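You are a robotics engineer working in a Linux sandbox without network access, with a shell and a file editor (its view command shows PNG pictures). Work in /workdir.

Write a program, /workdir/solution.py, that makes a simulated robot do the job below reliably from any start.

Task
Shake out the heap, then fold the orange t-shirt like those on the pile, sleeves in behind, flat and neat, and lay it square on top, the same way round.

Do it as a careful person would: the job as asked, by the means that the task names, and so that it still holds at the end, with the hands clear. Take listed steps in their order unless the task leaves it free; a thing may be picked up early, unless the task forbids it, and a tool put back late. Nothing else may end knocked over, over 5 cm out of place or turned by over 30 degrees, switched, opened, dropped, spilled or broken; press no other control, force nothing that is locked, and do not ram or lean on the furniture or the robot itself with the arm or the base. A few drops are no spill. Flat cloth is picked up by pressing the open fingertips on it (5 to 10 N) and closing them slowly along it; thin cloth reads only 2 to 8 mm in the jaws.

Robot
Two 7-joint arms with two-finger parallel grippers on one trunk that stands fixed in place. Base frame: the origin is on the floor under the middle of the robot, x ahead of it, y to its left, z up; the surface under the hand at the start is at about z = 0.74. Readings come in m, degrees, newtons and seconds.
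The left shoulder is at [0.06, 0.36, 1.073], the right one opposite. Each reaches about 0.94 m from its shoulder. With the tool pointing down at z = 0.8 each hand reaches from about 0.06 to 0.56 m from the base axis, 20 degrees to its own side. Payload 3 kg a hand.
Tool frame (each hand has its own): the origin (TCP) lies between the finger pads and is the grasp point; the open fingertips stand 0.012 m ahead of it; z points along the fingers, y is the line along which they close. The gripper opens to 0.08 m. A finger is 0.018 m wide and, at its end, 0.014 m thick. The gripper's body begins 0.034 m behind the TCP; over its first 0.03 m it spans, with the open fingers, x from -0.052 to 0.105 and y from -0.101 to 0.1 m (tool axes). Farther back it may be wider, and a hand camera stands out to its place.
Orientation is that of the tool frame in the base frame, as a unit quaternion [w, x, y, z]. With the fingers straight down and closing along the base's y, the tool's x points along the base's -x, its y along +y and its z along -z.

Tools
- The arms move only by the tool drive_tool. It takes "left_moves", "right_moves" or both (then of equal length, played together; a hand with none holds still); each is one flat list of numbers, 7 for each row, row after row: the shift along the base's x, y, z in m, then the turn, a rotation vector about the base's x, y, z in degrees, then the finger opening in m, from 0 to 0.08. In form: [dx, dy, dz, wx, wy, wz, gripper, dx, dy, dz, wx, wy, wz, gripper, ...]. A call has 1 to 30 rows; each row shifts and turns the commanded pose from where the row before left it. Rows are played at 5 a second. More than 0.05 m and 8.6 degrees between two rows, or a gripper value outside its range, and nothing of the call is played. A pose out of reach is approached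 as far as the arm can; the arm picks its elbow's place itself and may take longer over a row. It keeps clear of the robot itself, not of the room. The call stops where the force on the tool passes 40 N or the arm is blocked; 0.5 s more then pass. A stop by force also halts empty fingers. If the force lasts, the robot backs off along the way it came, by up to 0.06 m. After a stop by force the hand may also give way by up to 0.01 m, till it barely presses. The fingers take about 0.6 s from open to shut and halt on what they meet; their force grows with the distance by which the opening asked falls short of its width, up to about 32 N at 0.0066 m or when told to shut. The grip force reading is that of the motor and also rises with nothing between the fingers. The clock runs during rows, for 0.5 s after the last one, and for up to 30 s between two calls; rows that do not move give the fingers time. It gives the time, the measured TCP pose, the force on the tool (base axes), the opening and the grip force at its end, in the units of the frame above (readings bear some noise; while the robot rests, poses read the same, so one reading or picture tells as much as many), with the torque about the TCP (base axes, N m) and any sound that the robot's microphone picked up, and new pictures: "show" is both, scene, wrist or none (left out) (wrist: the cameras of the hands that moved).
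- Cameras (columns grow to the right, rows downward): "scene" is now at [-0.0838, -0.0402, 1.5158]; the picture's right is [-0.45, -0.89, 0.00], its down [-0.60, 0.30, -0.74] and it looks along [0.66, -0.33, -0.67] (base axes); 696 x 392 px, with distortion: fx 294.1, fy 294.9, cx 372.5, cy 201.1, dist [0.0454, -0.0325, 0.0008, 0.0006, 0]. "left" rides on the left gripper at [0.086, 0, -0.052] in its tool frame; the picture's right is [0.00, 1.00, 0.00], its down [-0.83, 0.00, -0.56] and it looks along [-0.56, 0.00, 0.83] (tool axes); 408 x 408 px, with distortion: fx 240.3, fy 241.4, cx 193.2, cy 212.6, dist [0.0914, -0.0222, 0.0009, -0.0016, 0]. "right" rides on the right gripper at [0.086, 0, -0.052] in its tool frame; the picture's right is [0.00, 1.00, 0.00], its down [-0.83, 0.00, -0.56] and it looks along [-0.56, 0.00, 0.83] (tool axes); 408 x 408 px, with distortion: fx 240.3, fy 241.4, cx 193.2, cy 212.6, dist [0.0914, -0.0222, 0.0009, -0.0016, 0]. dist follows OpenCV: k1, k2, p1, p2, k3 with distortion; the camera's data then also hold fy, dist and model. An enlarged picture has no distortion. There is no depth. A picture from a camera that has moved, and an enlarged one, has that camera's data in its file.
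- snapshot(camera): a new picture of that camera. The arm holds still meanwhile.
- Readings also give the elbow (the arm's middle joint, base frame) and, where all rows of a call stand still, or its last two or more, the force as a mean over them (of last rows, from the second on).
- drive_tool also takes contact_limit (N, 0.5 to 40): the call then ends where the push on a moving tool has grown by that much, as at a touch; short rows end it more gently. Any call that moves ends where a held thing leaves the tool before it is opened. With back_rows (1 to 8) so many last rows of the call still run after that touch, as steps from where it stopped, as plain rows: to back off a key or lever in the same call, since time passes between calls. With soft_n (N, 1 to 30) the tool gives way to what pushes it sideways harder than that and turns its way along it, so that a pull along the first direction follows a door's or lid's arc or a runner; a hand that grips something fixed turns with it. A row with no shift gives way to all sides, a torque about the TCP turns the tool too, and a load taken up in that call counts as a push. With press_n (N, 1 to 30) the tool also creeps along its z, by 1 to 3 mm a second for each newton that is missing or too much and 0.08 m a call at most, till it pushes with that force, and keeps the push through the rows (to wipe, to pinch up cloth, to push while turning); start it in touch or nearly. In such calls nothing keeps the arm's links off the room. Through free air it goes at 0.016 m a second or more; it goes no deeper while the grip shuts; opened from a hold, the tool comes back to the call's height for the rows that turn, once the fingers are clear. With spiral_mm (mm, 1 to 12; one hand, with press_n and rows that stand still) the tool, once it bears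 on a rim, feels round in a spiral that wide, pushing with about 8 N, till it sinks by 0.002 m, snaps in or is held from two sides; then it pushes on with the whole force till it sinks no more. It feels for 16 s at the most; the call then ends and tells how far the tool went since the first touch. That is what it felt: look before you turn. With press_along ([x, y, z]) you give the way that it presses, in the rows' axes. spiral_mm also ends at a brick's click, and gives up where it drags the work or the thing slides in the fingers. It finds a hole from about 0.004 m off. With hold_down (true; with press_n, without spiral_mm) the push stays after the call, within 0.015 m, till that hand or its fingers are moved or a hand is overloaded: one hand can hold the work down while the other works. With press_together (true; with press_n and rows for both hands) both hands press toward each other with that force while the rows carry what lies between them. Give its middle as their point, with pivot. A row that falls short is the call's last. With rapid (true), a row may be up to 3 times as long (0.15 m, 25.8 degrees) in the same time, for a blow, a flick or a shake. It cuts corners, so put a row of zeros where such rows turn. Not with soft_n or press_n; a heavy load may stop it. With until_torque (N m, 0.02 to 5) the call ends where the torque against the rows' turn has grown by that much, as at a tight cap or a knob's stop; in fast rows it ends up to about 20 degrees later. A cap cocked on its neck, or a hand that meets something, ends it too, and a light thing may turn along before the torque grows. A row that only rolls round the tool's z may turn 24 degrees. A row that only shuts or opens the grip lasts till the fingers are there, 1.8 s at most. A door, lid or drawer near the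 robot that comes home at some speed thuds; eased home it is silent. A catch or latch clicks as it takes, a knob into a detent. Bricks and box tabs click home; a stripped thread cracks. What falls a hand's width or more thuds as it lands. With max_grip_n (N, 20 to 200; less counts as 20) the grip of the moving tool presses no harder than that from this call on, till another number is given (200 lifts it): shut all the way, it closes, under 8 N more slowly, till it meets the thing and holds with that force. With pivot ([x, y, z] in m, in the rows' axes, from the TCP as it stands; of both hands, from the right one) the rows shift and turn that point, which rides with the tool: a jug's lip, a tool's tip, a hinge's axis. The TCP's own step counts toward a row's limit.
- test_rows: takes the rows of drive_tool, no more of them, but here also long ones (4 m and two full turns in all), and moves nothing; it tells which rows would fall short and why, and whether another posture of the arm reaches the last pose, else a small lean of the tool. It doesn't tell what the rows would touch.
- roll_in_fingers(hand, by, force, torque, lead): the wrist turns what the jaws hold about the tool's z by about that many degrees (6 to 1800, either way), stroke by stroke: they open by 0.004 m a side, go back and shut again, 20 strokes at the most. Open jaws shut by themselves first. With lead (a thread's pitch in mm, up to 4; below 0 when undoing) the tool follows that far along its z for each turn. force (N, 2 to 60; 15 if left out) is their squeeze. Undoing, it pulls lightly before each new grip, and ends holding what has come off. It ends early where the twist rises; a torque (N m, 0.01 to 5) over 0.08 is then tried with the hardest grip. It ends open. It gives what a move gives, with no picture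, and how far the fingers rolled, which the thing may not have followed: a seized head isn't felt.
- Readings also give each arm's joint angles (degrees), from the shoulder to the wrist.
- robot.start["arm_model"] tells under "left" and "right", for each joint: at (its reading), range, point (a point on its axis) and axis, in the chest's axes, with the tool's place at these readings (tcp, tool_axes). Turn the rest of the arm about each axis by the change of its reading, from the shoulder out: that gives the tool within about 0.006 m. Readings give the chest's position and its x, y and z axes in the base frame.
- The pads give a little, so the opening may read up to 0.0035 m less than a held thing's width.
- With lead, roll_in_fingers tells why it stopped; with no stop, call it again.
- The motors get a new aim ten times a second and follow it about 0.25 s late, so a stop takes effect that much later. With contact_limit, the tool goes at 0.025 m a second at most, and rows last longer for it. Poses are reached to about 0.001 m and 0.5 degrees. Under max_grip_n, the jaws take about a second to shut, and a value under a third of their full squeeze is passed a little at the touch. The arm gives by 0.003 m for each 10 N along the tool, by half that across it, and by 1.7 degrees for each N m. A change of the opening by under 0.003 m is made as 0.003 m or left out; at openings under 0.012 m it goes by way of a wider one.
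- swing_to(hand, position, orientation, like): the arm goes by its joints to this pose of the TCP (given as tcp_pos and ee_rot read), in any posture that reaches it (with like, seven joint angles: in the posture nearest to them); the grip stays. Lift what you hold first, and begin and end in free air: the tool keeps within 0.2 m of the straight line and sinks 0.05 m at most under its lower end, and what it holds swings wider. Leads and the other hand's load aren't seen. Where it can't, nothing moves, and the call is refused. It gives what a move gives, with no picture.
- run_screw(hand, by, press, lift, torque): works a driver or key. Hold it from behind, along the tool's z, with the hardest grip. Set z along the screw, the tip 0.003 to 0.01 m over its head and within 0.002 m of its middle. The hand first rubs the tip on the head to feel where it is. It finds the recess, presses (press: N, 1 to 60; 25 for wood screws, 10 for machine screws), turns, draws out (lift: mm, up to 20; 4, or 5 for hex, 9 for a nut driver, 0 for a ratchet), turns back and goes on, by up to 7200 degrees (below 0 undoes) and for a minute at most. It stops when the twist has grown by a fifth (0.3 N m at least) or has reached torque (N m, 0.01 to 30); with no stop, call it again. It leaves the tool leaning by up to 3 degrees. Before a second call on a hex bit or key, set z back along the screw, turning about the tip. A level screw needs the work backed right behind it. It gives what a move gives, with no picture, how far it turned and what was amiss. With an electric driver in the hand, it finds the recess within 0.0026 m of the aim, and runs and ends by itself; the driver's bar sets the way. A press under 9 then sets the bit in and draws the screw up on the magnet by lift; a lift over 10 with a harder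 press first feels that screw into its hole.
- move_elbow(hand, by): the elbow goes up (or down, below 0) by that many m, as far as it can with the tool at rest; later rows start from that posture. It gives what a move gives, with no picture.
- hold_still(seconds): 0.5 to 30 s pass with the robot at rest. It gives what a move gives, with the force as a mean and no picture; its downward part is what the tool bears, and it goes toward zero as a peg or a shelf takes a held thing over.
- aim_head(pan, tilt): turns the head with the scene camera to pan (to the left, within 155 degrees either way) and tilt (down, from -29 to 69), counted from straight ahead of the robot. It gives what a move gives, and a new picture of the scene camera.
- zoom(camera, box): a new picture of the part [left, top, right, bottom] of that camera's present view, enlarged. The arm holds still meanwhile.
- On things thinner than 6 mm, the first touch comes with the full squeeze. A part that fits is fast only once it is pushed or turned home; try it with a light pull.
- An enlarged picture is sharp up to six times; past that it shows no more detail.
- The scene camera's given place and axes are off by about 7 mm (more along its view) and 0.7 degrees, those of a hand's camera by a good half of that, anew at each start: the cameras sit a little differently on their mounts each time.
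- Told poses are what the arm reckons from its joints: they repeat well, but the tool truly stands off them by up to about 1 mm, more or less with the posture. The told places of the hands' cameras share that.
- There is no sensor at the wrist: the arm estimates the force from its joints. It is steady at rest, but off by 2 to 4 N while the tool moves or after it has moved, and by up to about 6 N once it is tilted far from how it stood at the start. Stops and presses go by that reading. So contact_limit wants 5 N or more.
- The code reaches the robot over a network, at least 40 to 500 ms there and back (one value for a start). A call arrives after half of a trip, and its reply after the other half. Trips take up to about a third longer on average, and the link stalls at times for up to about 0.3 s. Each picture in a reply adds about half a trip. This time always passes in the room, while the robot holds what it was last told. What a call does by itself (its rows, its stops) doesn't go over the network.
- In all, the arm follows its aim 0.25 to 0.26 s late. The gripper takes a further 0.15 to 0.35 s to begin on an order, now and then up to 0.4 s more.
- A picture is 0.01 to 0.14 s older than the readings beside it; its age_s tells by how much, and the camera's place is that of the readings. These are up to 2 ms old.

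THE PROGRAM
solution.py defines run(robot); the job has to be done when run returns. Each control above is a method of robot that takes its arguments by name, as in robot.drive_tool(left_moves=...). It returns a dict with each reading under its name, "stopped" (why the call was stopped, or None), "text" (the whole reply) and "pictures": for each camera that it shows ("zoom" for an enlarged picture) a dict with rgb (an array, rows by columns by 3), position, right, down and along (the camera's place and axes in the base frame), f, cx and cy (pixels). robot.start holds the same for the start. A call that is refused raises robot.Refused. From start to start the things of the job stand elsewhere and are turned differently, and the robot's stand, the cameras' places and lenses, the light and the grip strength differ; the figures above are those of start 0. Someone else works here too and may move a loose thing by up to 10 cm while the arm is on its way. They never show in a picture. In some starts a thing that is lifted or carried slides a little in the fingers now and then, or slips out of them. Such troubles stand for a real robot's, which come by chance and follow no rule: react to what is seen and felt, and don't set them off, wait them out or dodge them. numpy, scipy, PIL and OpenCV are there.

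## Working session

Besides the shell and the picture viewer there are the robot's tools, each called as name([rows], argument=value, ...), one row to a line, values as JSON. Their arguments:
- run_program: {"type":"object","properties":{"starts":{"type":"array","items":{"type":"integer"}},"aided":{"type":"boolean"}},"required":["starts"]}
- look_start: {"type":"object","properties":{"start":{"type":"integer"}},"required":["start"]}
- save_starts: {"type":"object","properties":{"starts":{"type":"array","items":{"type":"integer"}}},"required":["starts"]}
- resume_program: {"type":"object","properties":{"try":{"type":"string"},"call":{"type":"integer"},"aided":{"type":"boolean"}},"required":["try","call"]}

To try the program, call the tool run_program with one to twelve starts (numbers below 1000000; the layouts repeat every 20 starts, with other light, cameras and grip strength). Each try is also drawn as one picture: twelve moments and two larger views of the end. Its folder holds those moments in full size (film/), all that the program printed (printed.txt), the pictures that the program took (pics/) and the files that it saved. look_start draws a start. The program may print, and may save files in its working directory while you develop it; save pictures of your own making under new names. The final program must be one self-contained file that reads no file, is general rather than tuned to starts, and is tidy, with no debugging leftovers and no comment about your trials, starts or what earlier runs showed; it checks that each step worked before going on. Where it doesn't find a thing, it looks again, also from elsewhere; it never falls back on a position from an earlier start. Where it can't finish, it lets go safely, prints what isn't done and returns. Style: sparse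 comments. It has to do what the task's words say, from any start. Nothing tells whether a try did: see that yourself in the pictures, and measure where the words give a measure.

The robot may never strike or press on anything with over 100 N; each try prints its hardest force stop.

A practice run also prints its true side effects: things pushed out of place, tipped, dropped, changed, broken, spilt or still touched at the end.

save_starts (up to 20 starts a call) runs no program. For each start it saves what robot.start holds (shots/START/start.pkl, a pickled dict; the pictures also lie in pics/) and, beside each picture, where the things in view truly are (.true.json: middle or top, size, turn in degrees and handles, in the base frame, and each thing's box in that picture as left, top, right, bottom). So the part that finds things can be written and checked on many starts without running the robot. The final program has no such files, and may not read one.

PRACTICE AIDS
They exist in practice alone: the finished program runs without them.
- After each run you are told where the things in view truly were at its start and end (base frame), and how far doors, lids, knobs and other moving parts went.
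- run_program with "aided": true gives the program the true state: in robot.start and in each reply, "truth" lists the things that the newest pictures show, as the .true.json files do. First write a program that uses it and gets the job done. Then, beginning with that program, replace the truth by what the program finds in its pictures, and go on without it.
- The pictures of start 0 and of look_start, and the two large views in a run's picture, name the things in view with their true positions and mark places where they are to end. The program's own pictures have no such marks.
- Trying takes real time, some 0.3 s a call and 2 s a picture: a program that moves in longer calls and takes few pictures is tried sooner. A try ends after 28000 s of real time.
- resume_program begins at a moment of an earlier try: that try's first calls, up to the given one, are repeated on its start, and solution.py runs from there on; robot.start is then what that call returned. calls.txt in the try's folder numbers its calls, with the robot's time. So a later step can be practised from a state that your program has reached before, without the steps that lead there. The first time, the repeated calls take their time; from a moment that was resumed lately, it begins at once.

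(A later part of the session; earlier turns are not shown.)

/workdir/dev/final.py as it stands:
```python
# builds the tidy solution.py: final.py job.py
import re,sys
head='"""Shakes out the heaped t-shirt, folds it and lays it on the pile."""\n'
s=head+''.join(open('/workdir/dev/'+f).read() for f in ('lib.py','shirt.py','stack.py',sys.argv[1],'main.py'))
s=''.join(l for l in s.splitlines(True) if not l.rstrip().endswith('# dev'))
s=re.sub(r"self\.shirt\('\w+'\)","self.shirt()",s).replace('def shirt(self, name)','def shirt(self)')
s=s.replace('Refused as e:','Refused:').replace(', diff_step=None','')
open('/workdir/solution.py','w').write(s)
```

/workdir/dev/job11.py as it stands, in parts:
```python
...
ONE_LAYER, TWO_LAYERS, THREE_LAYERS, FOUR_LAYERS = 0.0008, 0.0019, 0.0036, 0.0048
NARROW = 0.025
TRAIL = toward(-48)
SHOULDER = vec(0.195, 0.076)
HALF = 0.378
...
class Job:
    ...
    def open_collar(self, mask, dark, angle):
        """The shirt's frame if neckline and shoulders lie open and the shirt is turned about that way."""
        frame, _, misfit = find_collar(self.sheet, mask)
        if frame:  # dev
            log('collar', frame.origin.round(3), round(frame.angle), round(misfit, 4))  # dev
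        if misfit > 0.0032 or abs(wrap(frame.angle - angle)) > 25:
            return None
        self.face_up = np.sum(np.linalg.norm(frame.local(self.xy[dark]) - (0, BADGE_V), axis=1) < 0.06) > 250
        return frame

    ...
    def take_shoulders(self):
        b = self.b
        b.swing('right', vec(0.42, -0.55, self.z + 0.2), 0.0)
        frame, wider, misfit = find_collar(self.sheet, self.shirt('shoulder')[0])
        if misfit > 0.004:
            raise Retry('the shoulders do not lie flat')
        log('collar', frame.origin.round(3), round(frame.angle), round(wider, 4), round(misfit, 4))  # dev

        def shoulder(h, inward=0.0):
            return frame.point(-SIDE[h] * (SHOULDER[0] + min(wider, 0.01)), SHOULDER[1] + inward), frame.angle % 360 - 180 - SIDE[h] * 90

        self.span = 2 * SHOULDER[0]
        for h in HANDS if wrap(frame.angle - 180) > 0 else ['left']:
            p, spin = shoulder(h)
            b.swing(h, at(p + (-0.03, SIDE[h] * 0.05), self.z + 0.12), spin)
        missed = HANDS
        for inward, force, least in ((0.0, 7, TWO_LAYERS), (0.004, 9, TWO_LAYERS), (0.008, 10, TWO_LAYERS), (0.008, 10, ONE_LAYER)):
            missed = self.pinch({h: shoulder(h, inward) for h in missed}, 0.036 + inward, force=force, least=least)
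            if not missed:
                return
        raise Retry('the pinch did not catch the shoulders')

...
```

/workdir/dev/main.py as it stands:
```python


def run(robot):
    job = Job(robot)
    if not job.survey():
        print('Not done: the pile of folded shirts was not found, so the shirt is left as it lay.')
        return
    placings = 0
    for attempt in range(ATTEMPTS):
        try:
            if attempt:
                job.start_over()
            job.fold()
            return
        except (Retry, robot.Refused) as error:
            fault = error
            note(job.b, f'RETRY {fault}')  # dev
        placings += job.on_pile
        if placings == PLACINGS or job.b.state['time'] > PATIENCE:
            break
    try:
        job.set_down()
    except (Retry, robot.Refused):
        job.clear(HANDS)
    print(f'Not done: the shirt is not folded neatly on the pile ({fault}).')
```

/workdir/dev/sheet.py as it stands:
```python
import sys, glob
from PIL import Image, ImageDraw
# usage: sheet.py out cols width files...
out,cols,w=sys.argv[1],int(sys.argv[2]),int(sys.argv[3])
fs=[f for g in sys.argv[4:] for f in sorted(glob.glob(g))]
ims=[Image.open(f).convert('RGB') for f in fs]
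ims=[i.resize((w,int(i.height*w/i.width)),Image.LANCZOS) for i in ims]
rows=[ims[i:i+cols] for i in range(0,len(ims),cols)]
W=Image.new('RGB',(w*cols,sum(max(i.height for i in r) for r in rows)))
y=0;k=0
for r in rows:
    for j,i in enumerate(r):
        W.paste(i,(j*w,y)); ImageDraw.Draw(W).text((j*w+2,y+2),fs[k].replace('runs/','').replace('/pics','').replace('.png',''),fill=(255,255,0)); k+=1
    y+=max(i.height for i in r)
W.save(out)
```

```bash
cd /workdir; for d in runs/01[6-9]_* runs/02[0-9]_*; do [ -f $d/log.txt ] && grep -h "collar \[" $d/log.txt | awk -v d=${d#runs/} '{print d, $0}'; done | cut -c1-100 | tail -170
```

```text
016_start1 collar [ 0.654 -0.193] 133 0.0039 0.0014 print 1620 [-0.006  0.23 ] hem [-0.227  0.647]
016_start1 collar [ 0.656 -0.193] 133 0.0033 0.0015
016_start10 collar [ 0.649 -0.135] 137 0.0024 0.002 print 1379 [-0.025  0.23 ] hem [-0.262  0.607]
016_start10 collar [ 0.65  -0.135] 138 0.0018 0.002
016_start3 collar [ 0.652 -0.207] 130 0.0033 0.0017 print 1294 [-0.016  0.226] hem [-0.194  0.653]
016_start3 collar [ 0.655 -0.206] 131 0.0025 0.0019
016_start7 collar [ 0.64  -0.119] 140 0.0013 0.0021 print 1449 [-0.02   0.226] hem [-0.253  0.547]
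016_start7 collar [ 0.64  -0.119] 140 0.0013 0.0019
017_start1 collar [ 0.659 -0.191] 133 0.002 badge 1058
017_start1 collar [ 0.66  -0.192] 133 0.0092 0.0021
017_start10 collar [ 0.644 -0.176] 134 0.002 badge 897
017_start10 collar [ 0.645 -0.174] 133 -0.0027 0.0013
017_start12 collar [ 0.659 -0.176] 133 0.0018 badge 946
017_start12 collar [ 0.661 -0.175] 133 0.0031 0.0016
017_start3 collar [ 0.644 -0.22 ] 132 0.0017 badge 932
017_start3 collar [ 0.647 -0.22 ] 133 0.0024 0.0019
020_start14 collar [ 0.657 -0.135] 139 0.0019 badge 930
020_start14 collar [ 0.658 -0.135] 138 0.0004 0.0017
020_start4 collar [ 0.659 -0.194] 133 0.0017 badge 919
020_start4 collar [ 0.661 -0.194] 134 0.003 0.0021
020_start5 collar [ 0.635 -0.152] 137 0.0022 badge 927
020_start5 collar [ 0.641 -0.162] 139 0.0031 0.0019
020_start6 collar [ 0.662 -0.179] 134 0.0016 badge 866
020_start6 collar [ 0.664 -0.179] 134 0.0021 0.0017
021_start0 collar [ 0.659 -0.169] 133 0.0017 badge 916
021_start0 collar [ 0.661 -0.169] 133 0.0019 0.0017
021_start13 collar [0.528 0.257] 268 0.005 badge 0
021_start13 collar [ 0.698 -0.16 ] 138 0.0016 badge 869
021_start13 collar [ 0.7   -0.162] 140 0.0033 0.0017
021_start16 collar [0.646 0.031] 150 0.0041 badge 977
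021_start16 collar [ 0.695 -0.043] 149 0.0058 badge 0
021_start16 collar [ 0.701 -0.205] 138 0.0024 badge 960
021_start16 collar [ 0.703 -0.204] 138 0.0148 0.0023
021_start2 collar [ 0.646 -0.192] 137 0.0021 badge 902
021_start2 collar [ 0.647 -0.19 ] 136 -0.0023 0.0019
021_start8 collar [ 0.647 -0.161] 132 0.0017 badge 896
021_start8 collar [ 0.651 -0.161] 133 0.0027 0.0021
021_start9 collar [ 0.662 -0.165] 131 0.0016 badge 873
021_start9 collar [ 0.664 -0.165] 132 0.0039 0.0017
022_start10 collar [ 0.64  -0.168] 135 0.002 badge 913
022_start10 collar [ 0.643 -0.168] 136 0.0008 0.0019
022_start11 collar [0.697 0.075] 168 0.0046 badge 0
022_start11 collar [0.795 0.099] 195 0.0045 badge 0
022_start11 collar [ 0.662 -0.21 ] 132 0.002 badge 0
022_start11 collar [ 0.675 -0.197] 136 0.0018 badge 761
022_start11 collar [ 0.672 -0.192] 134 0.0 0.0014
022_start12 collar [ 0.655 -0.162] 133 0.0014 badge 906
022_start12 collar [ 0.659 -0.16 ] 134 0.0043 0.0017
022_start13 collar [ 0.643 -0.186] 134 0.0033 badge 0
022_start17 collar [ 0.662 -0.208] 130 0.0017 badge 904
022_start17 collar [ 0.646 -0.204] 130 0.0052 0.0019
022_start17 collar [0.364 0.086] -2 0.0054 badge 0
022_start17 collar [0.828 0.067] 176 0.0045 badge 0
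022_start17 collar [0.721 0.078] 193 0.0046 badge 0
022_start17 collar [0.74  0.016] 173 0.0049 badge 0
022_start17 collar [0.733 0.082] 206 0.0057 badge 0
022_start17 collar [0.513 0.223] 272 0.0057 badge 0
022_start17 collar [0.566 0.226] -87 0.0053 badge 0
022_start17 collar [ 0.603 -0.094] 160 0.0034 badge 0
022_start17 collar [ 0.69  -0.136] 124 0.005 badge 0
022_start17 collar [ 0.65  -0.121] 146 0.0053 badge 131
022_start17 collar [0.789 0.098] 168 0.0052 badge 0
022_start17 collar [ 0.592 -0.111] 122 0.005 badge 0
022_start17 collar [ 0.663 -0.193] 134 0.0012 badge 1090
022_start17 collar [ 0.663 -0.193] 134 0.0028 0.0012
022_start18 collar [ 0.654 -0.176] 132 0.0014 badge 913
022_start18 collar [ 0.656 -0.176] 133 0.0014 0.0016
022_start19 collar [0.838 0.091] 175 0.0052 badge 0
022_start19 collar [0.74  0.061] 190 0.0079 badge 0
022_start19 collar [ 0.621 -0.066] 139 0.0034 badge 0
022_start19 collar [ 0.715 -0.192] 137 0.0014 badge 0
022_start19 collar [ 0.685 -0.225] 136 0.0026 badge 588
022_start19 collar [ 0.739 -0.096] 157 -0.001 0.0032
022_start19 collar [ 0.629 -0.166] 139 0.0012 badge 904
022_start19 collar [ 0.632 -0.167] 140 -0.0013 0.0012
022_start7 collar [ 0.652 -0.229] 134 0.002 badge 885
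022_start7 collar [ 0.653 -0.226] 134 -0.0008 0.0019
022_start7 collar [ 0.534 -0.272] 126 0.0027 badge 0
022_start7 collar [ 0.707 -0.175] 136 0.0016 badge 0
022_start7 collar [ 0.615 -0.251] 131 0.0018 badge 0
022_start7 collar [ 0.717 -0.162] 133 0.0013 badge 0
022_start7 collar [0.368 0.033] 0 0.0052 badge 0
022_start7 collar [0.803 0.027] 185 0.0048 badge 0
022_start7 collar [0.838 0.164] 187 0.0059 badge 0
022_start7 collar [0.661 0.21 ] -88 0.0047 badge 0
022_start7 collar [ 0.67  -0.112] 147 0.0038 badge 754
022_start7 collar [0.7   0.046] 197 0.0053 badge 0
022_start7 collar [0.719 0.05 ] 205 0.0052 badge 0
022_start7 collar [0.821 0.021] 179 0.0049 badge 287
022_start7 collar [ 0.561 -0.256] 133 0.0048 badge 841
022_start7 collar [ 0.723 -0.175] 135 0.0017 badge 0
022_start7 collar [ 0.692 -0.013] 166 0.0068 badge 0
022_start7 collar [0.811 0.043] 185 0.0055 badge 0
022_start7 collar [0.806 0.005] 180 0.0048 badge 0
022_start7 collar [ 0.614 -0.181] 124 0.0028 badge 0
022_start7 collar [ 0.69  -0.216] 137 0.0025 badge 552
022_start7 collar [ 0.669 -0.209] 137 0.0139 0.0025
024_start163 collar [ 0.652 -0.214] 132 0.0016 0.0018
028_start163 collar [ 0.652 -0.214] 132 0.0015 0.0018
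029_start343 collar [ 0.655 -0.189] 133 0.0013
029_start343 collar [ 0.658 -0.189] 134 0.0011 0.0016
029_start352 collar [ 0.65  -0.186] 130 0.0013
029_start352 collar [ 0.653 -0.185] 131 0.0017 0.0016
029_start353 collar [ 0.653 -0.15 ] 132 0.0017
029_start353 collar [ 0.655 -0.15 ] 132 0.0034 0.0019
029_start354 collar [ 0.649 -0.106] 141 0.002
029_start354 collar [ 0.65  -0.106] 141 0.0 0.002
029_start354 collar [0.77  0.125] 204 0.0047
029_start354 collar [0.665 0.065] 229 0.0009
029_start354 collar [0.665 0.065] 229 -0.0047 0.0009
029_start354 collar [ 0.743 -0.072] 143 0.0031
029_start354 collar [ 0.636 -0.173] 124 -0.0029 0.0018
029_start354 collar [0.801 0.089] 188 0.0056
029_start354 collar [0.739 0.022] 222 0.0024
029_start354 collar [0.739 0.023] 222 -0.0017 0.0024
```

```bash
cd /workdir; python3 - <<'E'
p='dev/job11.py'
s=open(p).read()
s=s.replace("NARROW = 0.025\n","NARROW = 0.025\nCOLLAR_FIT = 0.003\n")
s=s.replace("if misfit > 0.0032 or","if misfit > COLLAR_FIT or").replace("        if misfit > 0.004:\n","        if misfit > COLLAR_FIT:\n")
open(p,'w').write(s)
E
python3 dev/final.py job11.py; python3 -m py_compile solution.py; cp solution.py dev/final_b.py; diff dev/final_a.py dev/final_b.py; python3 -m pyflakes solution.py 2>&1 | head; grep -nE "\b(log|note|dump|save|report)\(" solution.py | grep -v np.log
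```

```text
352c352,353
<         return remounted(self.robot.snapshot(camera=camera)['pictures'][camera], self.errors[camera])
---
>         reply = self.robot.snapshot(camera=camera)
>         return remounted(reply['pictures'][camera], self.errors[camera])
554c555,557
< ONE_LAYER, TWO_LAYERS, FOUR_LAYERS = 0.0008, 0.0019, 0.0053
---
> ONE_LAYER, TWO_LAYERS, THREE_LAYERS, FOUR_LAYERS = 0.0008, 0.0019, 0.0036, 0.0048
> NARROW = 0.025
> COLLAR_FIT = 0.003
567a571,572
>         self.face_up = False
>         self.span = 0.0
642a648,653
>     def close_on_cloth(self, hands, widths, force):
>         widths = [widths[0], *widths]
>         for _ in range(3):
>             if widths:
>                 widths = widths[self.b.play({h: [[0] * 6 + [w] for w in widths] for h in hands}, press_n=force):]
> 
650c661
<         closing = [width, *np.linspace(width, 0, 6)]
---
>         self.close_on_cloth(targets, np.linspace(width, 0, 6), force)
652,653c663,666
<             if closing:
<                 closing = closing[b.play({h: [[0] * 6 + [w] for w in closing] for h in targets}, press_n=force):]
---
>             thin = [h for h in targets if b.holds(h) and not b.holds(h, least)]
>             if thin:
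>                 b.play({h: [[0] * 6 + [NARROW]] * 3 for h in thin})
>                 self.close_on_cloth(thin, np.linspace(NARROW, 0, 4), force + 2)
786a800,807
>     def open_collar(self, mask, dark, angle):
>         """The shirt's frame if neckline and shoulders lie open and the shirt is turned about that way."""
>         frame, _, misfit = find_collar(self.sheet, mask)
>         if misfit > COLLAR_FIT or abs(wrap(frame.angle - angle)) > 25:
>             return None
>         self.face_up = np.sum(np.linalg.norm(frame.local(self.xy[dark]) - (0, BADGE_V), axis=1) < 0.06) > 250
>         return frame
> 
788c809
<         """Takes the farthest end in turn until the shirt lies with its collar open to the far right; tells if its print shows."""
---
>         """Spreads the shirt by two opposite ends, and by others in turn until its collar lies open."""
794,796c815,816
<             mask, dark = self.shirt()
<             frame, _, misfit = find_collar(self.sheet, mask)
<             if misfit < 0.0035 and abs(wrap(frame.angle - 135)) < 25:
---
>             frame = self.open_collar(*self.shirt(), 135)
>             if frame is not None:
801,803c821,826
<                 return np.sum(np.linalg.norm(frame.local(self.xy[dark]) - (0, BADGE_V), axis=1) < 0.06) > 250
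<             self.lay_aside(self.edges[1] - 0.06 + self.span / 2)
<             p, spin = self.corner('right', self.shirt()[0], lambda xy: xy[:, 0])
---
>                 return
>             self.lay_aside(self.pile_y - 0.04 - self.span / 2)
>             mask, dark = self.shirt()
>             if self.open_collar(mask, dark, 225) is not None:
>                 return
>             p, spin = self.corner('right', mask, lambda xy: xy[:, 0])
814c837
<         if misfit > 0.004:
---
>         if misfit > COLLAR_FIT:
821,822c844,846
<         p, spin = shoulder('left')
<         b.swing('left', at(p + (-0.03, 0.05), self.z + 0.12), spin)
---
>         for h in HANDS if wrap(frame.angle - 180) > 0 else ['left']:
>             p, spin = shoulder(h)
>             b.swing(h, at(p + (-0.03, SIDE[h] * 0.05), self.z + 0.12), spin)
844,845c868,877
<         drop, goal, shift = LENGTH - SHOULDER[1], self.edges[0] + 0.338, -0.018
<         for attempt in range(3):
---
>         drop, goal = LENGTH - SHOULDER[1], self.edges[0] + 0.338
>         shift, slant = -0.018, 0.0
> 
>         def line(x, height):
>             poses = self.pair(x, y, height)
>             for pose in poses.values():
>                 pose['p'][0] += slant * (pose['p'][1] - y + FOLD_U)
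>             return poses
> 
>         for leeway in (1.0, 1.0, 1.5):
848c880
<             self.carry(self.pair(0.785, y, drop + 0.07))
---
>             self.carry(line(0.785 - 0.34 * max(slant, 0), drop + 0.07))
850c882
<             self.carry(self.pair(x - 0.085, y, drop - 0.035), self.pair(x - 0.18, y, drop - 0.08), self.pair(goal - 0.34, y, 0.29), step=0.03)
---
>             self.carry(line(x - 0.085, drop - 0.035), line(x - 0.18, drop - 0.08), self.pair(goal - 0.34, y, 0.29), step=0.03)
854c886
<             if -0.016 < hem - goal < 0.022 and abs(skew) < 0.028:
---
>             if abs(hem - goal - 0.003) < 0.019 * leeway and abs(skew) < 0.028 * leeway:
856a889
>             slant = np.clip(slant - 3.3 * skew, -0.2, 0.2)
895,896c928,929
<         for inward in (0.0, 0.008, 0.016):
<             missed = self.pinch({h: crest(places[h] - SIDE[h] * inward) for h in missed}, 0.075, 0.014, 9, FOUR_LAYERS, {'right': vec(10, 0)})
---
>         for inward, width in ((0.0, 0.075), (0.01, 0.045), (0.02, 0.045)):
>             missed = self.pinch({h: crest(places[h] - SIDE[h] * inward) for h in missed}, width, 0.014, 9, FOUR_LAYERS, {'right': vec(10, 0)})
910c943
<         self.check_hold(['left'], FOUR_LAYERS - 0.0008)
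---
>         self.check_hold(['left'], THREE_LAYERS)
964c997
<         held = [h for h in HANDS if b.holds(h)][-1:]
---
>         held = [h for h in HANDS if b.holds(h)][:1]
990c1023
<         face_up = self.shake_out()
---
>         self.shake_out()
992c1025
<         if not face_up:
---
>         if not self.face_up:
python3.13: No module named pyflakes
```

```bash
cd /workdir; cat dev/fakerun.py | head -60; cat dev/replay.py
```

```text
# dry run against a kinematic stub, to catch plain errors
import sys,os,pickle,glob; sys.path.insert(0,'/workdir'); os.makedirs('/tmp/fr',exist_ok=True); os.chdir('/tmp/fr')
import solution as S, numpy as np, cv2
from scipy.spatial.transform import Rotation as Rot
class R:
    class Refused(Exception): pass
    def __init__(s):
        s.start=pickle.load(open('/workdir/shots/1/start.pkl','rb')); s.s=dict(s.start); s.t=0
        s.s['truth']=[dict(name='orange t-shirt',own_corners=[[0,0,0]]*4,corners=[[0,0,0]]*4,neck=[0,0,0],lies_open=0,top_z=0),dict(name='folded',centre=[.594,.395,.769],yaw=-84)]
    def drive_tool(s,left_moves=None,right_moves=None,rapid=False,**k):
        if left_moves and right_moves: assert len(left_moves)==len(right_moves)
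        for h,m in (('left',left_moves),('right',right_moves)):
            if m:
                m=np.reshape(m,(-1,7)); f=3 if rapid else 1
                assert len(m)<=30 and np.linalg.norm(m[:,:3],axis=1).max()<=0.05*f and np.linalg.norm(m[:,3:6],axis=1).max()<=8.6*f,m
                w,x,y,z=s.s[h+'_ee_rot']; r=Rot.from_quat([x,y,z,w])
                for row in m: r=Rot.from_rotvec(row[3:6],degrees=True)*r
                x,y,z,w=r.as_quat(); s.s[h+'_ee_rot']=[w,x,y,z]; s.s[h+'_tcp_pos']=list(np.array(s.s[h+'_tcp_pos'])+m[:,:3].sum(0)); s.s[h+'_opening']=max(m[-1,6],0.007); n=len(m)
        s.s['time']=round(s.s['time']+n*0.2+0.6,1); s.s['stopped']=None
        return dict(s.s)
    def swing_to(s,hand,position,orientation,like):
        s.s[hand+'_tcp_pos']=position; s.s[hand+'_ee_rot']=orientation; s.s['time']+=4; return dict(s.s)
    def hold_still(s,**k): return dict(s.s)
    def aim_head(s,**k): return dict(s.s)
    def snapshot(s,camera): return dict(s.s)
    def zoom(s,**k): return dict(pictures=dict(zoom=s.start['pictures']['scene']))
if __name__=='__main__':
    if os.path.exists('log.txt'): os.remove('log.txt')
    r=R(); j=S.Job(r); D='/workdir/runs/016_start7/'
    def pic(name): 
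        d=pickle.load(open(sorted(glob.glob(D+'d*_'+name+'.pkl'))[0],'rb')); return d.get('pic') or d['head']
    cur=['survey']; j.look_table=lambda pan=0: (j.b.aim(0,45), pic(cur[0]))[1]
    S.calibrate=lambda head,views,z:(j.b.errors,0.739)
    old=j.shirt
    def shirt(name):
        cur[0]={'heap':'survey'}.get(name,name); out=old(name); cur[0]='survey'; return out
    j.shirt=shirt
    views=pickle.load(open(D+'d00_survey.pkl','rb'))['views']
    j.b.snap=lambda h: views[5][1]
    j.lay_hem=lambda y:0.712
    od=j.dangle; j.dangle=lambda h:(od(h),0.8)[1]
    print(j.survey(), j.edges, j.pile_y); 
    try: j.fold()
    except S.Retry as e: print(e)
    print(r.s['time']); j.start_over(); print(r.s['time'],j.trailed); j.take_heap()
    cur[0]='survey'; j.shirt=lambda name: shirt({'aside':'diagonal'}.get(name,name))
    j.span=0.39; j.b.grip=dict(left=0,right=0)
    try: j.check_face()
    except S.Retry as e: print(e)
    j.b.grip=dict(left=0,right=0); j.lay_aside(-0.1); print(r.s['time'])
# offline: replay.py run...  -> calibration, every stack inspection of the run, pictures in /tmp/rp
import sys,os,glob,json,re; sys.path.insert(0,'/workdir'); sys.path.insert(0,'/workdir/dev')
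import numpy as np, cv2, importlib
S=importlib.import_module(os.environ.get('MOD','final_a'))
def load(f):
    d=json.load(open(f[:-4]+'.json')); d={k:(np.array(v) if isinstance(v,list) else v) for k,v in d.items()}
    d['rgb']=cv2.imread(f)[...,::-1].copy(); return d
def setup(r):
    fs=sorted(glob.glob(r+'/pics/*.png'),key=lambda f:int(os.path.basename(f).split('_')[0]))
    hands=[f for f in fs if f.endswith(('left.png','right.png'))][:6]; zoom=[f for f in fs if 'zoom' in f]
    views=[(os.path.basename(f)[:-4].split('_')[1],load(f)) for f in hands]
    job=S.Job.__new__(S.Job); head=load(zoom[0])
    job.errors,job.z=S.calibrate(head,views,0.74); head=S.remounted(head,job.errors['scene'])
    job.sheet=S.table_sheet(job.z); job.xy=job.sheet.grid[...,:2]; im,seen=job.sheet.paint(head)
    job.edges=S.vec(*S.table_edges(job.sheet,im)); job.top=(job.xy>job.edges+0.02).all(-1)&(job.xy[...,0]<1.0)
    job.wood=np.median(S.redness(im)[seen&job.top&(im[...,0]<245)]); job.locate_pile(head)
    job.fs=fs; job.pic=lambda f:S.remounted(load(f),job.errors[{'zoom':'scene'}.get(os.path.basename(f)[:-4].split('_')[1],os.path.basename(f)[:-4].split('_')[1])])
    return job
if __name__=='__main__':
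    os.makedirs('/tmp/rp',exist_ok=True)
    for r in sys.argv[1:]:
        job=setup(r); L=[f for f in job.fs if f.endswith('left.png')][3:]; n=r.split('/')[-1]
        print(n,'pile',job.pile.origin.round(3),round(job.pile.angle,1),'z',round(job.z,4))
        for i in range(0,len(L)-3,4):
            pics=[job.pic(f) for f in L[i:i+4]]; st=S.Stack(job.pile,job.z+S.PILE_TOP,pics); h=st.height[st.inner&st.sure]
            print('  ',os.path.basename(L[i])[:3],'edges',np.round(st.edges(),3),'print',np.median(st.prints,0).round(3).tolist() if st.prints else None,'h',np.percentile(h,[2,50,98]).round(3),'bumps',len(st.bumps()),st.misplaced(),st.uneven())
            p=job.pile; sh=S.Sheet(S.at(p.point(0.22,0.26),job.z+0.056),S.at(-p.basis[1],0),S.at(-p.basis[0],0),(0.52,0.44),0.001)
            im=sh.paint(pics[1])[0].copy(); cv2.rectangle(im,(220-143,260-186),(220+143,260+186),(0,255,255),1)
            cv2.imwrite(f'/tmp/rp/{n}_{os.path.basename(L[i])[:3]}.png',im[...,::-1]); cv2.imwrite(f'/tmp/rp/{n}_last.png',im[...,::-1])
```

```bash
cd /workdir; python3 - <<'E'
import ast,builtins
src=open('solution.py').read(); t=ast.parse(src)
stored=set(dir(builtins)); loaded=set(); attrs=set(); defs=set()
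for n in ast.walk(t):
    if isinstance(n,ast.Name): (loaded if isinstance(n.ctx,ast.Load) else stored).add(n.id)
    elif isinstance(n,(ast.FunctionDef,ast.ClassDef)): stored.add(n.name); defs.add(n.name)
    elif isinstance(n,ast.arg): stored.add(n.arg)
    elif isinstance(n,ast.alias): stored.add((n.asname or n.name).split('.')[0])
    elif isinstance(n,ast.ExceptHandler) and n.name: stored.add(n.name)
    elif isinstance(n,ast.Attribute): attrs.add(n.attr)
print('undefined',loaded-stored); print('unused',stored-set(dir(builtins))-loaded-attrs)
E
grep -n "#" solution.py
```

```text
undefined set()
unused {'__init__', 'run', '_'}
50:# ---------------------------------------------------------------- pictures
222:# ------------------------------------------------------------------- arms
369:# ------------------------------------------------------------------ shirt
371:# The flat shirt: u across it from its middle, v down it from the collar's top, in m.
552:# -------------------------------------------------------------------- job
574:    # looking
643:    # handling
715:    # shaking out
831:    # folding
992:    # recovery
```

run_program(starts=[400,401,402,403,404,405,406,407,408,409,410,411])

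```text
start 400: the program ran to its end; ended at 233 s after 114 calls; force stops 0; side effects: none; picture: runs/030_start400/film.png
truly, at the start (base frame, m): orange t-shirt middle [0.632, -0.167, 0.784], its own corners (two of the hem, then the upper outer ends) [[0.538, -0.175, 0.743], [0.642, -0.149, 0.742], [0.551, -0.292, 0.752], [0.563, -0.108, 0.741]], the middle of its top edge [0.741, -0.199, 0.744], 12% lying open; folded orange t-shirt middle [0.582, 0.372, 0.769], turned -95.0 degrees; folded orange t-shirt middle [0.598, 0.369, 0.749], turned -98.0 degrees
truly, at the end (base frame, m): orange t-shirt middle [0.556, 0.37, 0.792], its own corners (two of the hem, then the upper outer ends) [[0.664, 0.355, 0.781], [0.682, 0.295, 0.793], [0.645, 0.394, 0.788], [0.592, 0.33, 0.788]], the middle of its top edge [0.728, 0.355, 0.781], 28% lying open

start 401: the program ran to its end; ended at 229 s after 118 calls; force stops 0; side effects: none; picture: runs/030_start401/film.png
truly, at the start (base frame, m): orange t-shirt middle [0.632, -0.167, 0.784], its own corners (two of the hem, then the upper outer ends) [[0.538, -0.175, 0.743], [0.642, -0.149, 0.742], [0.551, -0.292, 0.752], [0.563, -0.108, 0.741]], the middle of its top edge [0.741, -0.199, 0.744], 12% lying open; folded orange t-shirt middle [0.594, 0.365, 0.769], turned -101.0 degrees; folded orange t-shirt middle [0.61, 0.367, 0.749], turned -104.0 degrees
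truly, at the end (base frame, m): orange t-shirt middle [0.568, 0.364, 0.791], its own corners (two of the hem, then the upper outer ends) [[0.671, 0.366, 0.79], [0.69, 0.278, 0.79], [0.655, 0.359, 0.795], [0.602, 0.304, 0.78]], the middle of its top edge [0.744, 0.344, 0.781], 30% lying open

start 402: the program ran to its end; ended at 276 s after 124 calls; force stops 0; side effects: none; picture: runs/030_start402/film.png
truly, at the start (base frame, m): orange t-shirt middle [0.648, -0.213, 0.784], its own corners (two of the hem, then the upper outer ends) [[0.742, -0.205, 0.743], [0.638, -0.231, 0.742], [0.729, -0.088, 0.752], [0.717, -0.272, 0.741]], the middle of its top edge [0.539, -0.181, 0.744], 12% lying open; folded orange t-shirt middle [0.582, 0.358, 0.769], turned -99.0 degrees; folded orange t-shirt middle [0.598, 0.359, 0.749], turned -102.0 degrees
truly, at the end (base frame, m): orange t-shirt middle [0.567, 0.36, 0.791], its own corners (two of the hem, then the upper outer ends) [[0.676, 0.326, 0.783], [0.678, 0.282, 0.796], [0.628, 0.387, 0.79], [0.63, 0.288, 0.78]], the middle of its top edge [0.748, 0.324, 0.781], 29% lying open

start 403: the program ran to its end; ended at 201 s after 102 calls; force stops 0; side effects: none; picture: runs/030_start403/film.png
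truly, at the start (base frame, m): orange t-shirt middle [0.632, -0.167, 0.784], its own corners (two of the hem, then the upper outer ends) [[0.538, -0.175, 0.743], [0.642, -0.149, 0.742], [0.551, -0.292, 0.752], [0.563, -0.108, 0.741]], the middle of its top edge [0.741, -0.199, 0.744], 12% lying open; folded orange t-shirt middle [0.57, 0.335, 0.769], turned -95.0 degrees; folded orange t-shirt middle [0.586, 0.332, 0.749], turned -98.0 degrees
truly, at the end (base frame, m): orange t-shirt middle [0.55, 0.336, 0.789], its own corners (two of the hem, then the upper outer ends) [[0.665, 0.33, 0.781], [0.673, 0.271, 0.782], [0.627, 0.361, 0.789], [0.604, 0.28, 0.78]], the middle of its top edge [0.726, 0.314, 0.781], 30% lying open

start 404: the program ran to its end; ended at 278 s after 124 calls; force stops 0; side effects: none; picture: runs/030_start404/film.png
truly, at the start (base frame, m): orange t-shirt middle [0.632, -0.167, 0.784], its own corners (two of the hem, then the upper outer ends) [[0.538, -0.175, 0.743], [0.642, -0.149, 0.742], [0.551, -0.292, 0.752], [0.563, -0.108, 0.741]], the middle of its top edge [0.741, -0.199, 0.744], 12% lying open; folded orange t-shirt middle [0.585, 0.364, 0.769], turned -99.0 degrees; folded orange t-shirt middle [0.601, 0.365, 0.749], turned -102.0 degrees
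truly, at the end (base frame, m): orange t-shirt middle [0.563, 0.368, 0.792], its own corners (two of the hem, then the upper outer ends) [[0.646, 0.324, 0.783], [0.671, 0.307, 0.795], [0.653, 0.386, 0.793], [0.616, 0.295, 0.78]], the middle of its top edge [0.749, 0.344, 0.781], 29% lying open

start 405: the program ran to its end; ended at 266 s after 127 calls; force stops 2, the hardest at 40 N; side effects: none; picture: runs/030_start405/film.png
truly, at the start (base frame, m): orange t-shirt middle [0.649, -0.212, 0.784], its own corners (two of the hem, then the upper outer ends) [[0.742, -0.205, 0.743], [0.638, -0.231, 0.742], [0.729, -0.087, 0.752], [0.717, -0.272, 0.741]], the middle of its top edge [0.539, -0.181, 0.744], 12% lying open; folded orange t-shirt middle [0.581, 0.359, 0.769], turned -90.0 degrees; folded orange t-shirt middle [0.599, 0.363, 0.749], turned -92.0 degrees
truly, at the end (base frame, m): orange t-shirt middle [0.559, 0.356, 0.791], its own corners (two of the hem, then the upper outer ends) [[0.633, 0.324, 0.786], [0.692, 0.259, 0.792], [0.634, 0.368, 0.788], [0.643, 0.311, 0.785]], the middle of its top edge [0.748, 0.353, 0.781], 31% lying open

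start 406: the program ran to its end; ended at 278 s after 120 calls; force stops 0; side effects: none; picture: runs/030_start406/film.png
truly, at the start (base frame, m): orange t-shirt middle [0.632, -0.167, 0.784], its own corners (two of the hem, then the upper outer ends) [[0.538, -0.175, 0.743], [0.642, -0.149, 0.742], [0.551, -0.292, 0.752], [0.563, -0.108, 0.741]], the middle of its top edge [0.741, -0.199, 0.744], 12% lying open; folded orange t-shirt middle [0.58, 0.381, 0.769], turned -83.0 degrees; folded orange t-shirt middle [0.595, 0.394, 0.749], turned -86.0 degrees
truly, at the end (base frame, m): orange t-shirt middle [0.563, 0.378, 0.792], its own corners (two of the hem, then the upper outer ends) [[0.67, 0.418, 0.786], [0.697, 0.309, 0.792], [0.629, 0.414, 0.803], [0.615, 0.335, 0.783]], the middle of its top edge [0.741, 0.403, 0.781], 29% lying open

start 407: the program ran to its end; ended at 267 s after 128 calls; force stops 1, the hardest at 40 N; side effects: none; picture: runs/030_start407/film.png
truly, at the start (base frame, m): orange t-shirt middle [0.648, -0.213, 0.784], its own corners (two of the hem, then the upper outer ends) [[0.742, -0.205, 0.743], [0.638, -0.231, 0.742], [0.729, -0.088, 0.752], [0.717, -0.272, 0.741]], the middle of its top edge [0.539, -0.181, 0.744], 12% lying open; folded orange t-shirt middle [0.588, 0.334, 0.769], turned -86.0 degrees; folded orange t-shirt middle [0.603, 0.343, 0.749], turned -89.0 degrees
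truly, at the end (base frame, m): orange t-shirt middle [0.545, 0.335, 0.791], its own corners (two of the hem, then the upper outer ends) [[0.622, 0.317, 0.785], [0.695, 0.268, 0.781], [0.636, 0.366, 0.788], [0.594, 0.284, 0.786]], the middle of its top edge [0.727, 0.349, 0.781], 28% lying open

start 408: the program ran to its end; ended at 689 s after 353 calls; force stops 24, the hardest at 79 N; side effects: none; picture: runs/030_start408/film.png
truly, at the start (base frame, m): orange t-shirt middle [0.632, -0.167, 0.784], its own corners (two of the hem, then the upper outer ends) [[0.538, -0.175, 0.743], [0.642, -0.149, 0.742], [0.551, -0.292, 0.752], [0.563, -0.108, 0.741]], the middle of its top edge [0.741, -0.199, 0.744], 12% lying open; folded orange t-shirt middle [0.58, 0.391, 0.769], turned -85.0 degrees; folded orange t-shirt middle [0.595, 0.401, 0.749], turned -88.0 degrees
truly, at the end (base frame, m): orange t-shirt middle [0.642, -0.2, 0.765], its own corners (two of the hem, then the upper outer ends) [[0.553, -0.198, 0.785], [0.703, -0.178, 0.821], [0.65, -0.135, 0.745], [0.737, -0.224, 0.741]], the middle of its top edge [0.636, -0.11, 0.749], 17% lying open; folded orange t-shirt middle [0.577, 0.382, 0.769], turned -88.0 degrees; folded orange t-shirt middle [0.598, 0.398, 0.749], turned -88.0 degrees
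Not done: the shirt is not folded neatly on the pile (an arm was stopped on its way).

start 409: the program ran to its end; ended at 220 s after 102 calls; force stops 0; side effects: none; picture: runs/030_start409/film.png
truly, at the start (base frame, m): orange t-shirt middle [0.632, -0.167, 0.784], its own corners (two of the hem, then the upper outer ends) [[0.538, -0.175, 0.743], [0.642, -0.149, 0.742], [0.551, -0.292, 0.752], [0.563, -0.108, 0.741]], the middle of its top edge [0.741, -0.199, 0.744], 12% lying open; folded orange t-shirt middle [0.569, 0.391, 0.769], turned -85.0 degrees; folded orange t-shirt middle [0.584, 0.402, 0.749], turned -87.0 degrees
truly, at the end (base frame, m): orange t-shirt middle [0.55, 0.385, 0.79], its own corners (two of the hem, then the upper outer ends) [[0.672, 0.409, 0.781], [0.692, 0.326, 0.784], [0.617, 0.424, 0.796], [0.611, 0.34, 0.781]], the middle of its top edge [0.725, 0.4, 0.781], 29% lying open

start 410: the program ran to its end; ended at 281 s after 124 calls; force stops 0; side effects: none; picture: runs/030_start410/film.png
truly, at the start (base frame, m): orange t-shirt middle [0.649, -0.212, 0.784], its own corners (two of the hem, then the upper outer ends) [[0.742, -0.205, 0.743], [0.638, -0.231, 0.742], [0.729, -0.087, 0.752], [0.717, -0.272, 0.741]], the middle of its top edge [0.539, -0.181, 0.744], 12% lying open; folded orange t-shirt middle [0.583, 0.382, 0.769], turned -94.0 degrees; folded orange t-shirt middle [0.6, 0.38, 0.749], turned -97.0 degrees
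truly, at the end (base frame, m): orange t-shirt middle [0.558, 0.383, 0.791], its own corners (two of the hem, then the upper outer ends) [[0.659, 0.355, 0.781], [0.682, 0.293, 0.788], [0.626, 0.36, 0.795], [0.616, 0.317, 0.78]], the middle of its top edge [0.738, 0.381, 0.781], 29% lying open

start 411: the program ran to its end; ended at 244 s after 125 calls; force stops 0; side effects: none; picture: runs/030_start411/film.png
truly, at the start (base frame, m): orange t-shirt middle [0.648, -0.213, 0.784], its own corners (two of the hem, then the upper outer ends) [[0.742, -0.205, 0.743], [0.638, -0.231, 0.742], [0.729, -0.088, 0.752], [0.717, -0.272, 0.741]], the middle of its top edge [0.539, -0.181, 0.744], 12% lying open; folded orange t-shirt middle [0.587, 0.368, 0.769], turned -94.0 degrees; folded orange t-shirt middle [0.604, 0.366, 0.749], turned -97.0 degrees
truly, at the end (base frame, m): orange t-shirt middle [0.567, 0.367, 0.791], its own corners (two of the hem, then the upper outer ends) [[0.687, 0.347, 0.782], [0.705, 0.273, 0.782], [0.63, 0.399, 0.799], [0.624, 0.313, 0.783]], the middle of its top edge [0.734, 0.356, 0.785], 28% lying open
```

```bash
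cd /workdir; ls -d runs/030_* | MOD=final_b xargs -P 6 -n 1 python3 dev/replay.py 2>&1 | cut -c1-220; python3 dev/sheet.py /tmp/s030.png 6 300 /tmp/rp/030_*_last.png
```

```text
030_start405 pile [0.58  0.359] 0.5 z 0.7396
   104 edges [0.154 0.186 0.14  0.178] print [0.004, -0.013, -2.9] h [0.014 0.024 0.046] bumps 5 None the shirt does not lie flat
   132 edges [0.152 0.186 0.142 0.18 ] print [0.005, -0.013, -3.305] h [0.01  0.024 0.036] bumps 1 None None
   145 edges [0.152 0.188 0.144 0.18 ] print [0.005, -0.013, -3.21] h [0.01  0.024 0.034] bumps 2 None None
030_start403 pile [0.572 0.337] -5.3 z 0.7384
   095 edges [0.146 0.186 0.144 0.172] print [-0.001, -0.023, -1.163] h [0.014 0.02  0.032] bumps 3 None None
   116 edges [0.148 0.184 0.144 0.172] print [-0.001, -0.023, -0.864] h [0.012 0.018 0.03 ] bumps 0 None None
030_start402 pile [0.584 0.356] -8.9 z 0.7405
   104 edges [0.14  0.18  0.142 0.178] print [0.002, -0.014, -3.448] h [0.014 0.024 0.044] bumps 4 None the shirt does not lie flat
   128 edges [0.14  0.18  0.14  0.178] print [0.004, -0.015, -3.479] h [0.012 0.024 0.032] bumps 2 None None
   144 edges [0.14  0.18  0.14  0.178] print [0.004, -0.014, -2.97] h [0.012 0.024 0.032] bumps 0 None None
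030_start400 pile [0.583 0.369] -4.8 z 0.7366
   092 edges [0.146 0.188 0.146 0.168] print [0.001, -0.022, 0.736] h [0.012 0.026 0.05 ] bumps 4 None the shirt does not lie flat
   116 edges [0.148 0.188 0.146 0.168] print [0.003, -0.022, 1.048] h [0.01  0.022 0.032] bumps 1 None None
   130 edges [0.146 0.188 0.146 0.168] print [0.002, -0.022, 1.34] h [0.012 0.026 0.036] bumps 3 None None
030_start404 pile [0.587 0.364] -8.9 z 0.7398
   095 edges [0.14  0.196 0.142 0.176] print [0.005, -0.016, 1.607] h [0.014 0.03  0.048] bumps 5 None the shirt does not lie flat
   123 edges [0.14  0.194 0.142 0.176] print [0.006, -0.015, 1.274] h [0.012 0.026 0.036] bumps 2 None None
   144 edges [0.14  0.194 0.142 0.176] print [0.006, -0.016, 1.906] h [0.01  0.026 0.034] bumps 2 None None
030_start401 pile [0.595 0.362] -10.8 z 0.7389
   092 edges [0.152 0.19  0.144 0.168] print [0.005, -0.022, 2.866] h [0.012 0.026 0.048] bumps 4 None the shirt does not lie flat
   117 edges [0.152 0.19  0.144 0.168] print [0.005, -0.023, 2.416] h [0.008 0.024 0.03 ] bumps 2 None None
   134 edges [0.154 0.19  0.144 0.166] print [0.005, -0.023, 2.76] h [0.01  0.024 0.038] bumps 2 None None
030_start408 pile [0.579 0.391] 4.7 z 0.6955
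030_start407 pile [0.586 0.334] 3.5 z 0.74
   092 edges [0.146 0.192 0.144 0.17 ] print [0.013, -0.033, 2.633] h [0.008 0.026 0.058] bumps 5 None the shirt does not lie flat
   120 edges [0.144 0.194 0.144 0.17 ] print [0.013, -0.033, 1.854] h [0.008 0.026 0.042] bumps 4 None the shirt does not lie flat
   147 edges [0.148 0.194 0.144 0.17 ] print [0.013, -0.033, 1.297] h [0.008 0.026 0.038] bumps 2 None None
030_start409 pile [0.569 0.392] 5.7 z 0.7388
   091 edges [0.148 0.182 0.142 0.17 ] print [0.005, -0.024, -1.45] h [0.014 0.02  0.04 ] bumps 4 None the shirt does not lie flat
   116 edges [0.148 0.18  0.142 0.17 ] print [0.005, -0.024, -1.541] h [0.01  0.02  0.032] bumps 0 None None
030_start411 pile [0.588 0.368] -4.2 z 0.7389
   090 edges [0.146 0.18  0.142 0.17 ] print [0.007, -0.028, 0.371] h [0.014 0.026 0.052] bumps 5 None the shirt does not lie flat
   118 edges [0.148 0.18  0.144 0.17 ] print [0.007, -0.028, 1.471] h [0.01  0.024 0.038] bumps 3 None None
   142 edges [0.148 0.18  0.144 0.17 ] print [0.008, -0.028, 1.07] h [0.01  0.024 0.036] bumps 1 None None
030_start406 pile [0.578 0.382] 6.8 z 0.7401
   094 edges [0.14  0.184 0.14  0.176] print [0.013, -0.01, -0.499] h [0.016 0.028 0.052] bumps 5 None the shirt does not lie flat
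   122 edges [0.14  0.184 0.142 0.176] print [0.013, -0.01, -0.004] h [0.01  0.026 0.038] bumps 3 None None
   139 edges [0.142 0.184 0.142 0.176] print [0.013, -0.01, 0.381] h [0.01  0.026 0.036] bumps 1 None None
030_start410 pile [0.584 0.382] -4.0 z 0.7413
   092 edges [0.148 0.188 0.142 0.168] print [0.013, -0.028, 1.583] h [0.014 0.028 0.052] bumps 5 None the shirt does not lie flat
   119 edges [0.148 0.188 0.144 0.168] print [0.015, -0.028, 1.071] h [0.012 0.026 0.04 ] bumps 4 None the shirt does not lie flat
   143 edges [0.148 0.188 0.144 0.168] print [0.016, -0.028, 1.275] h [0.01  0.024 0.036] bumps 1 None None
```

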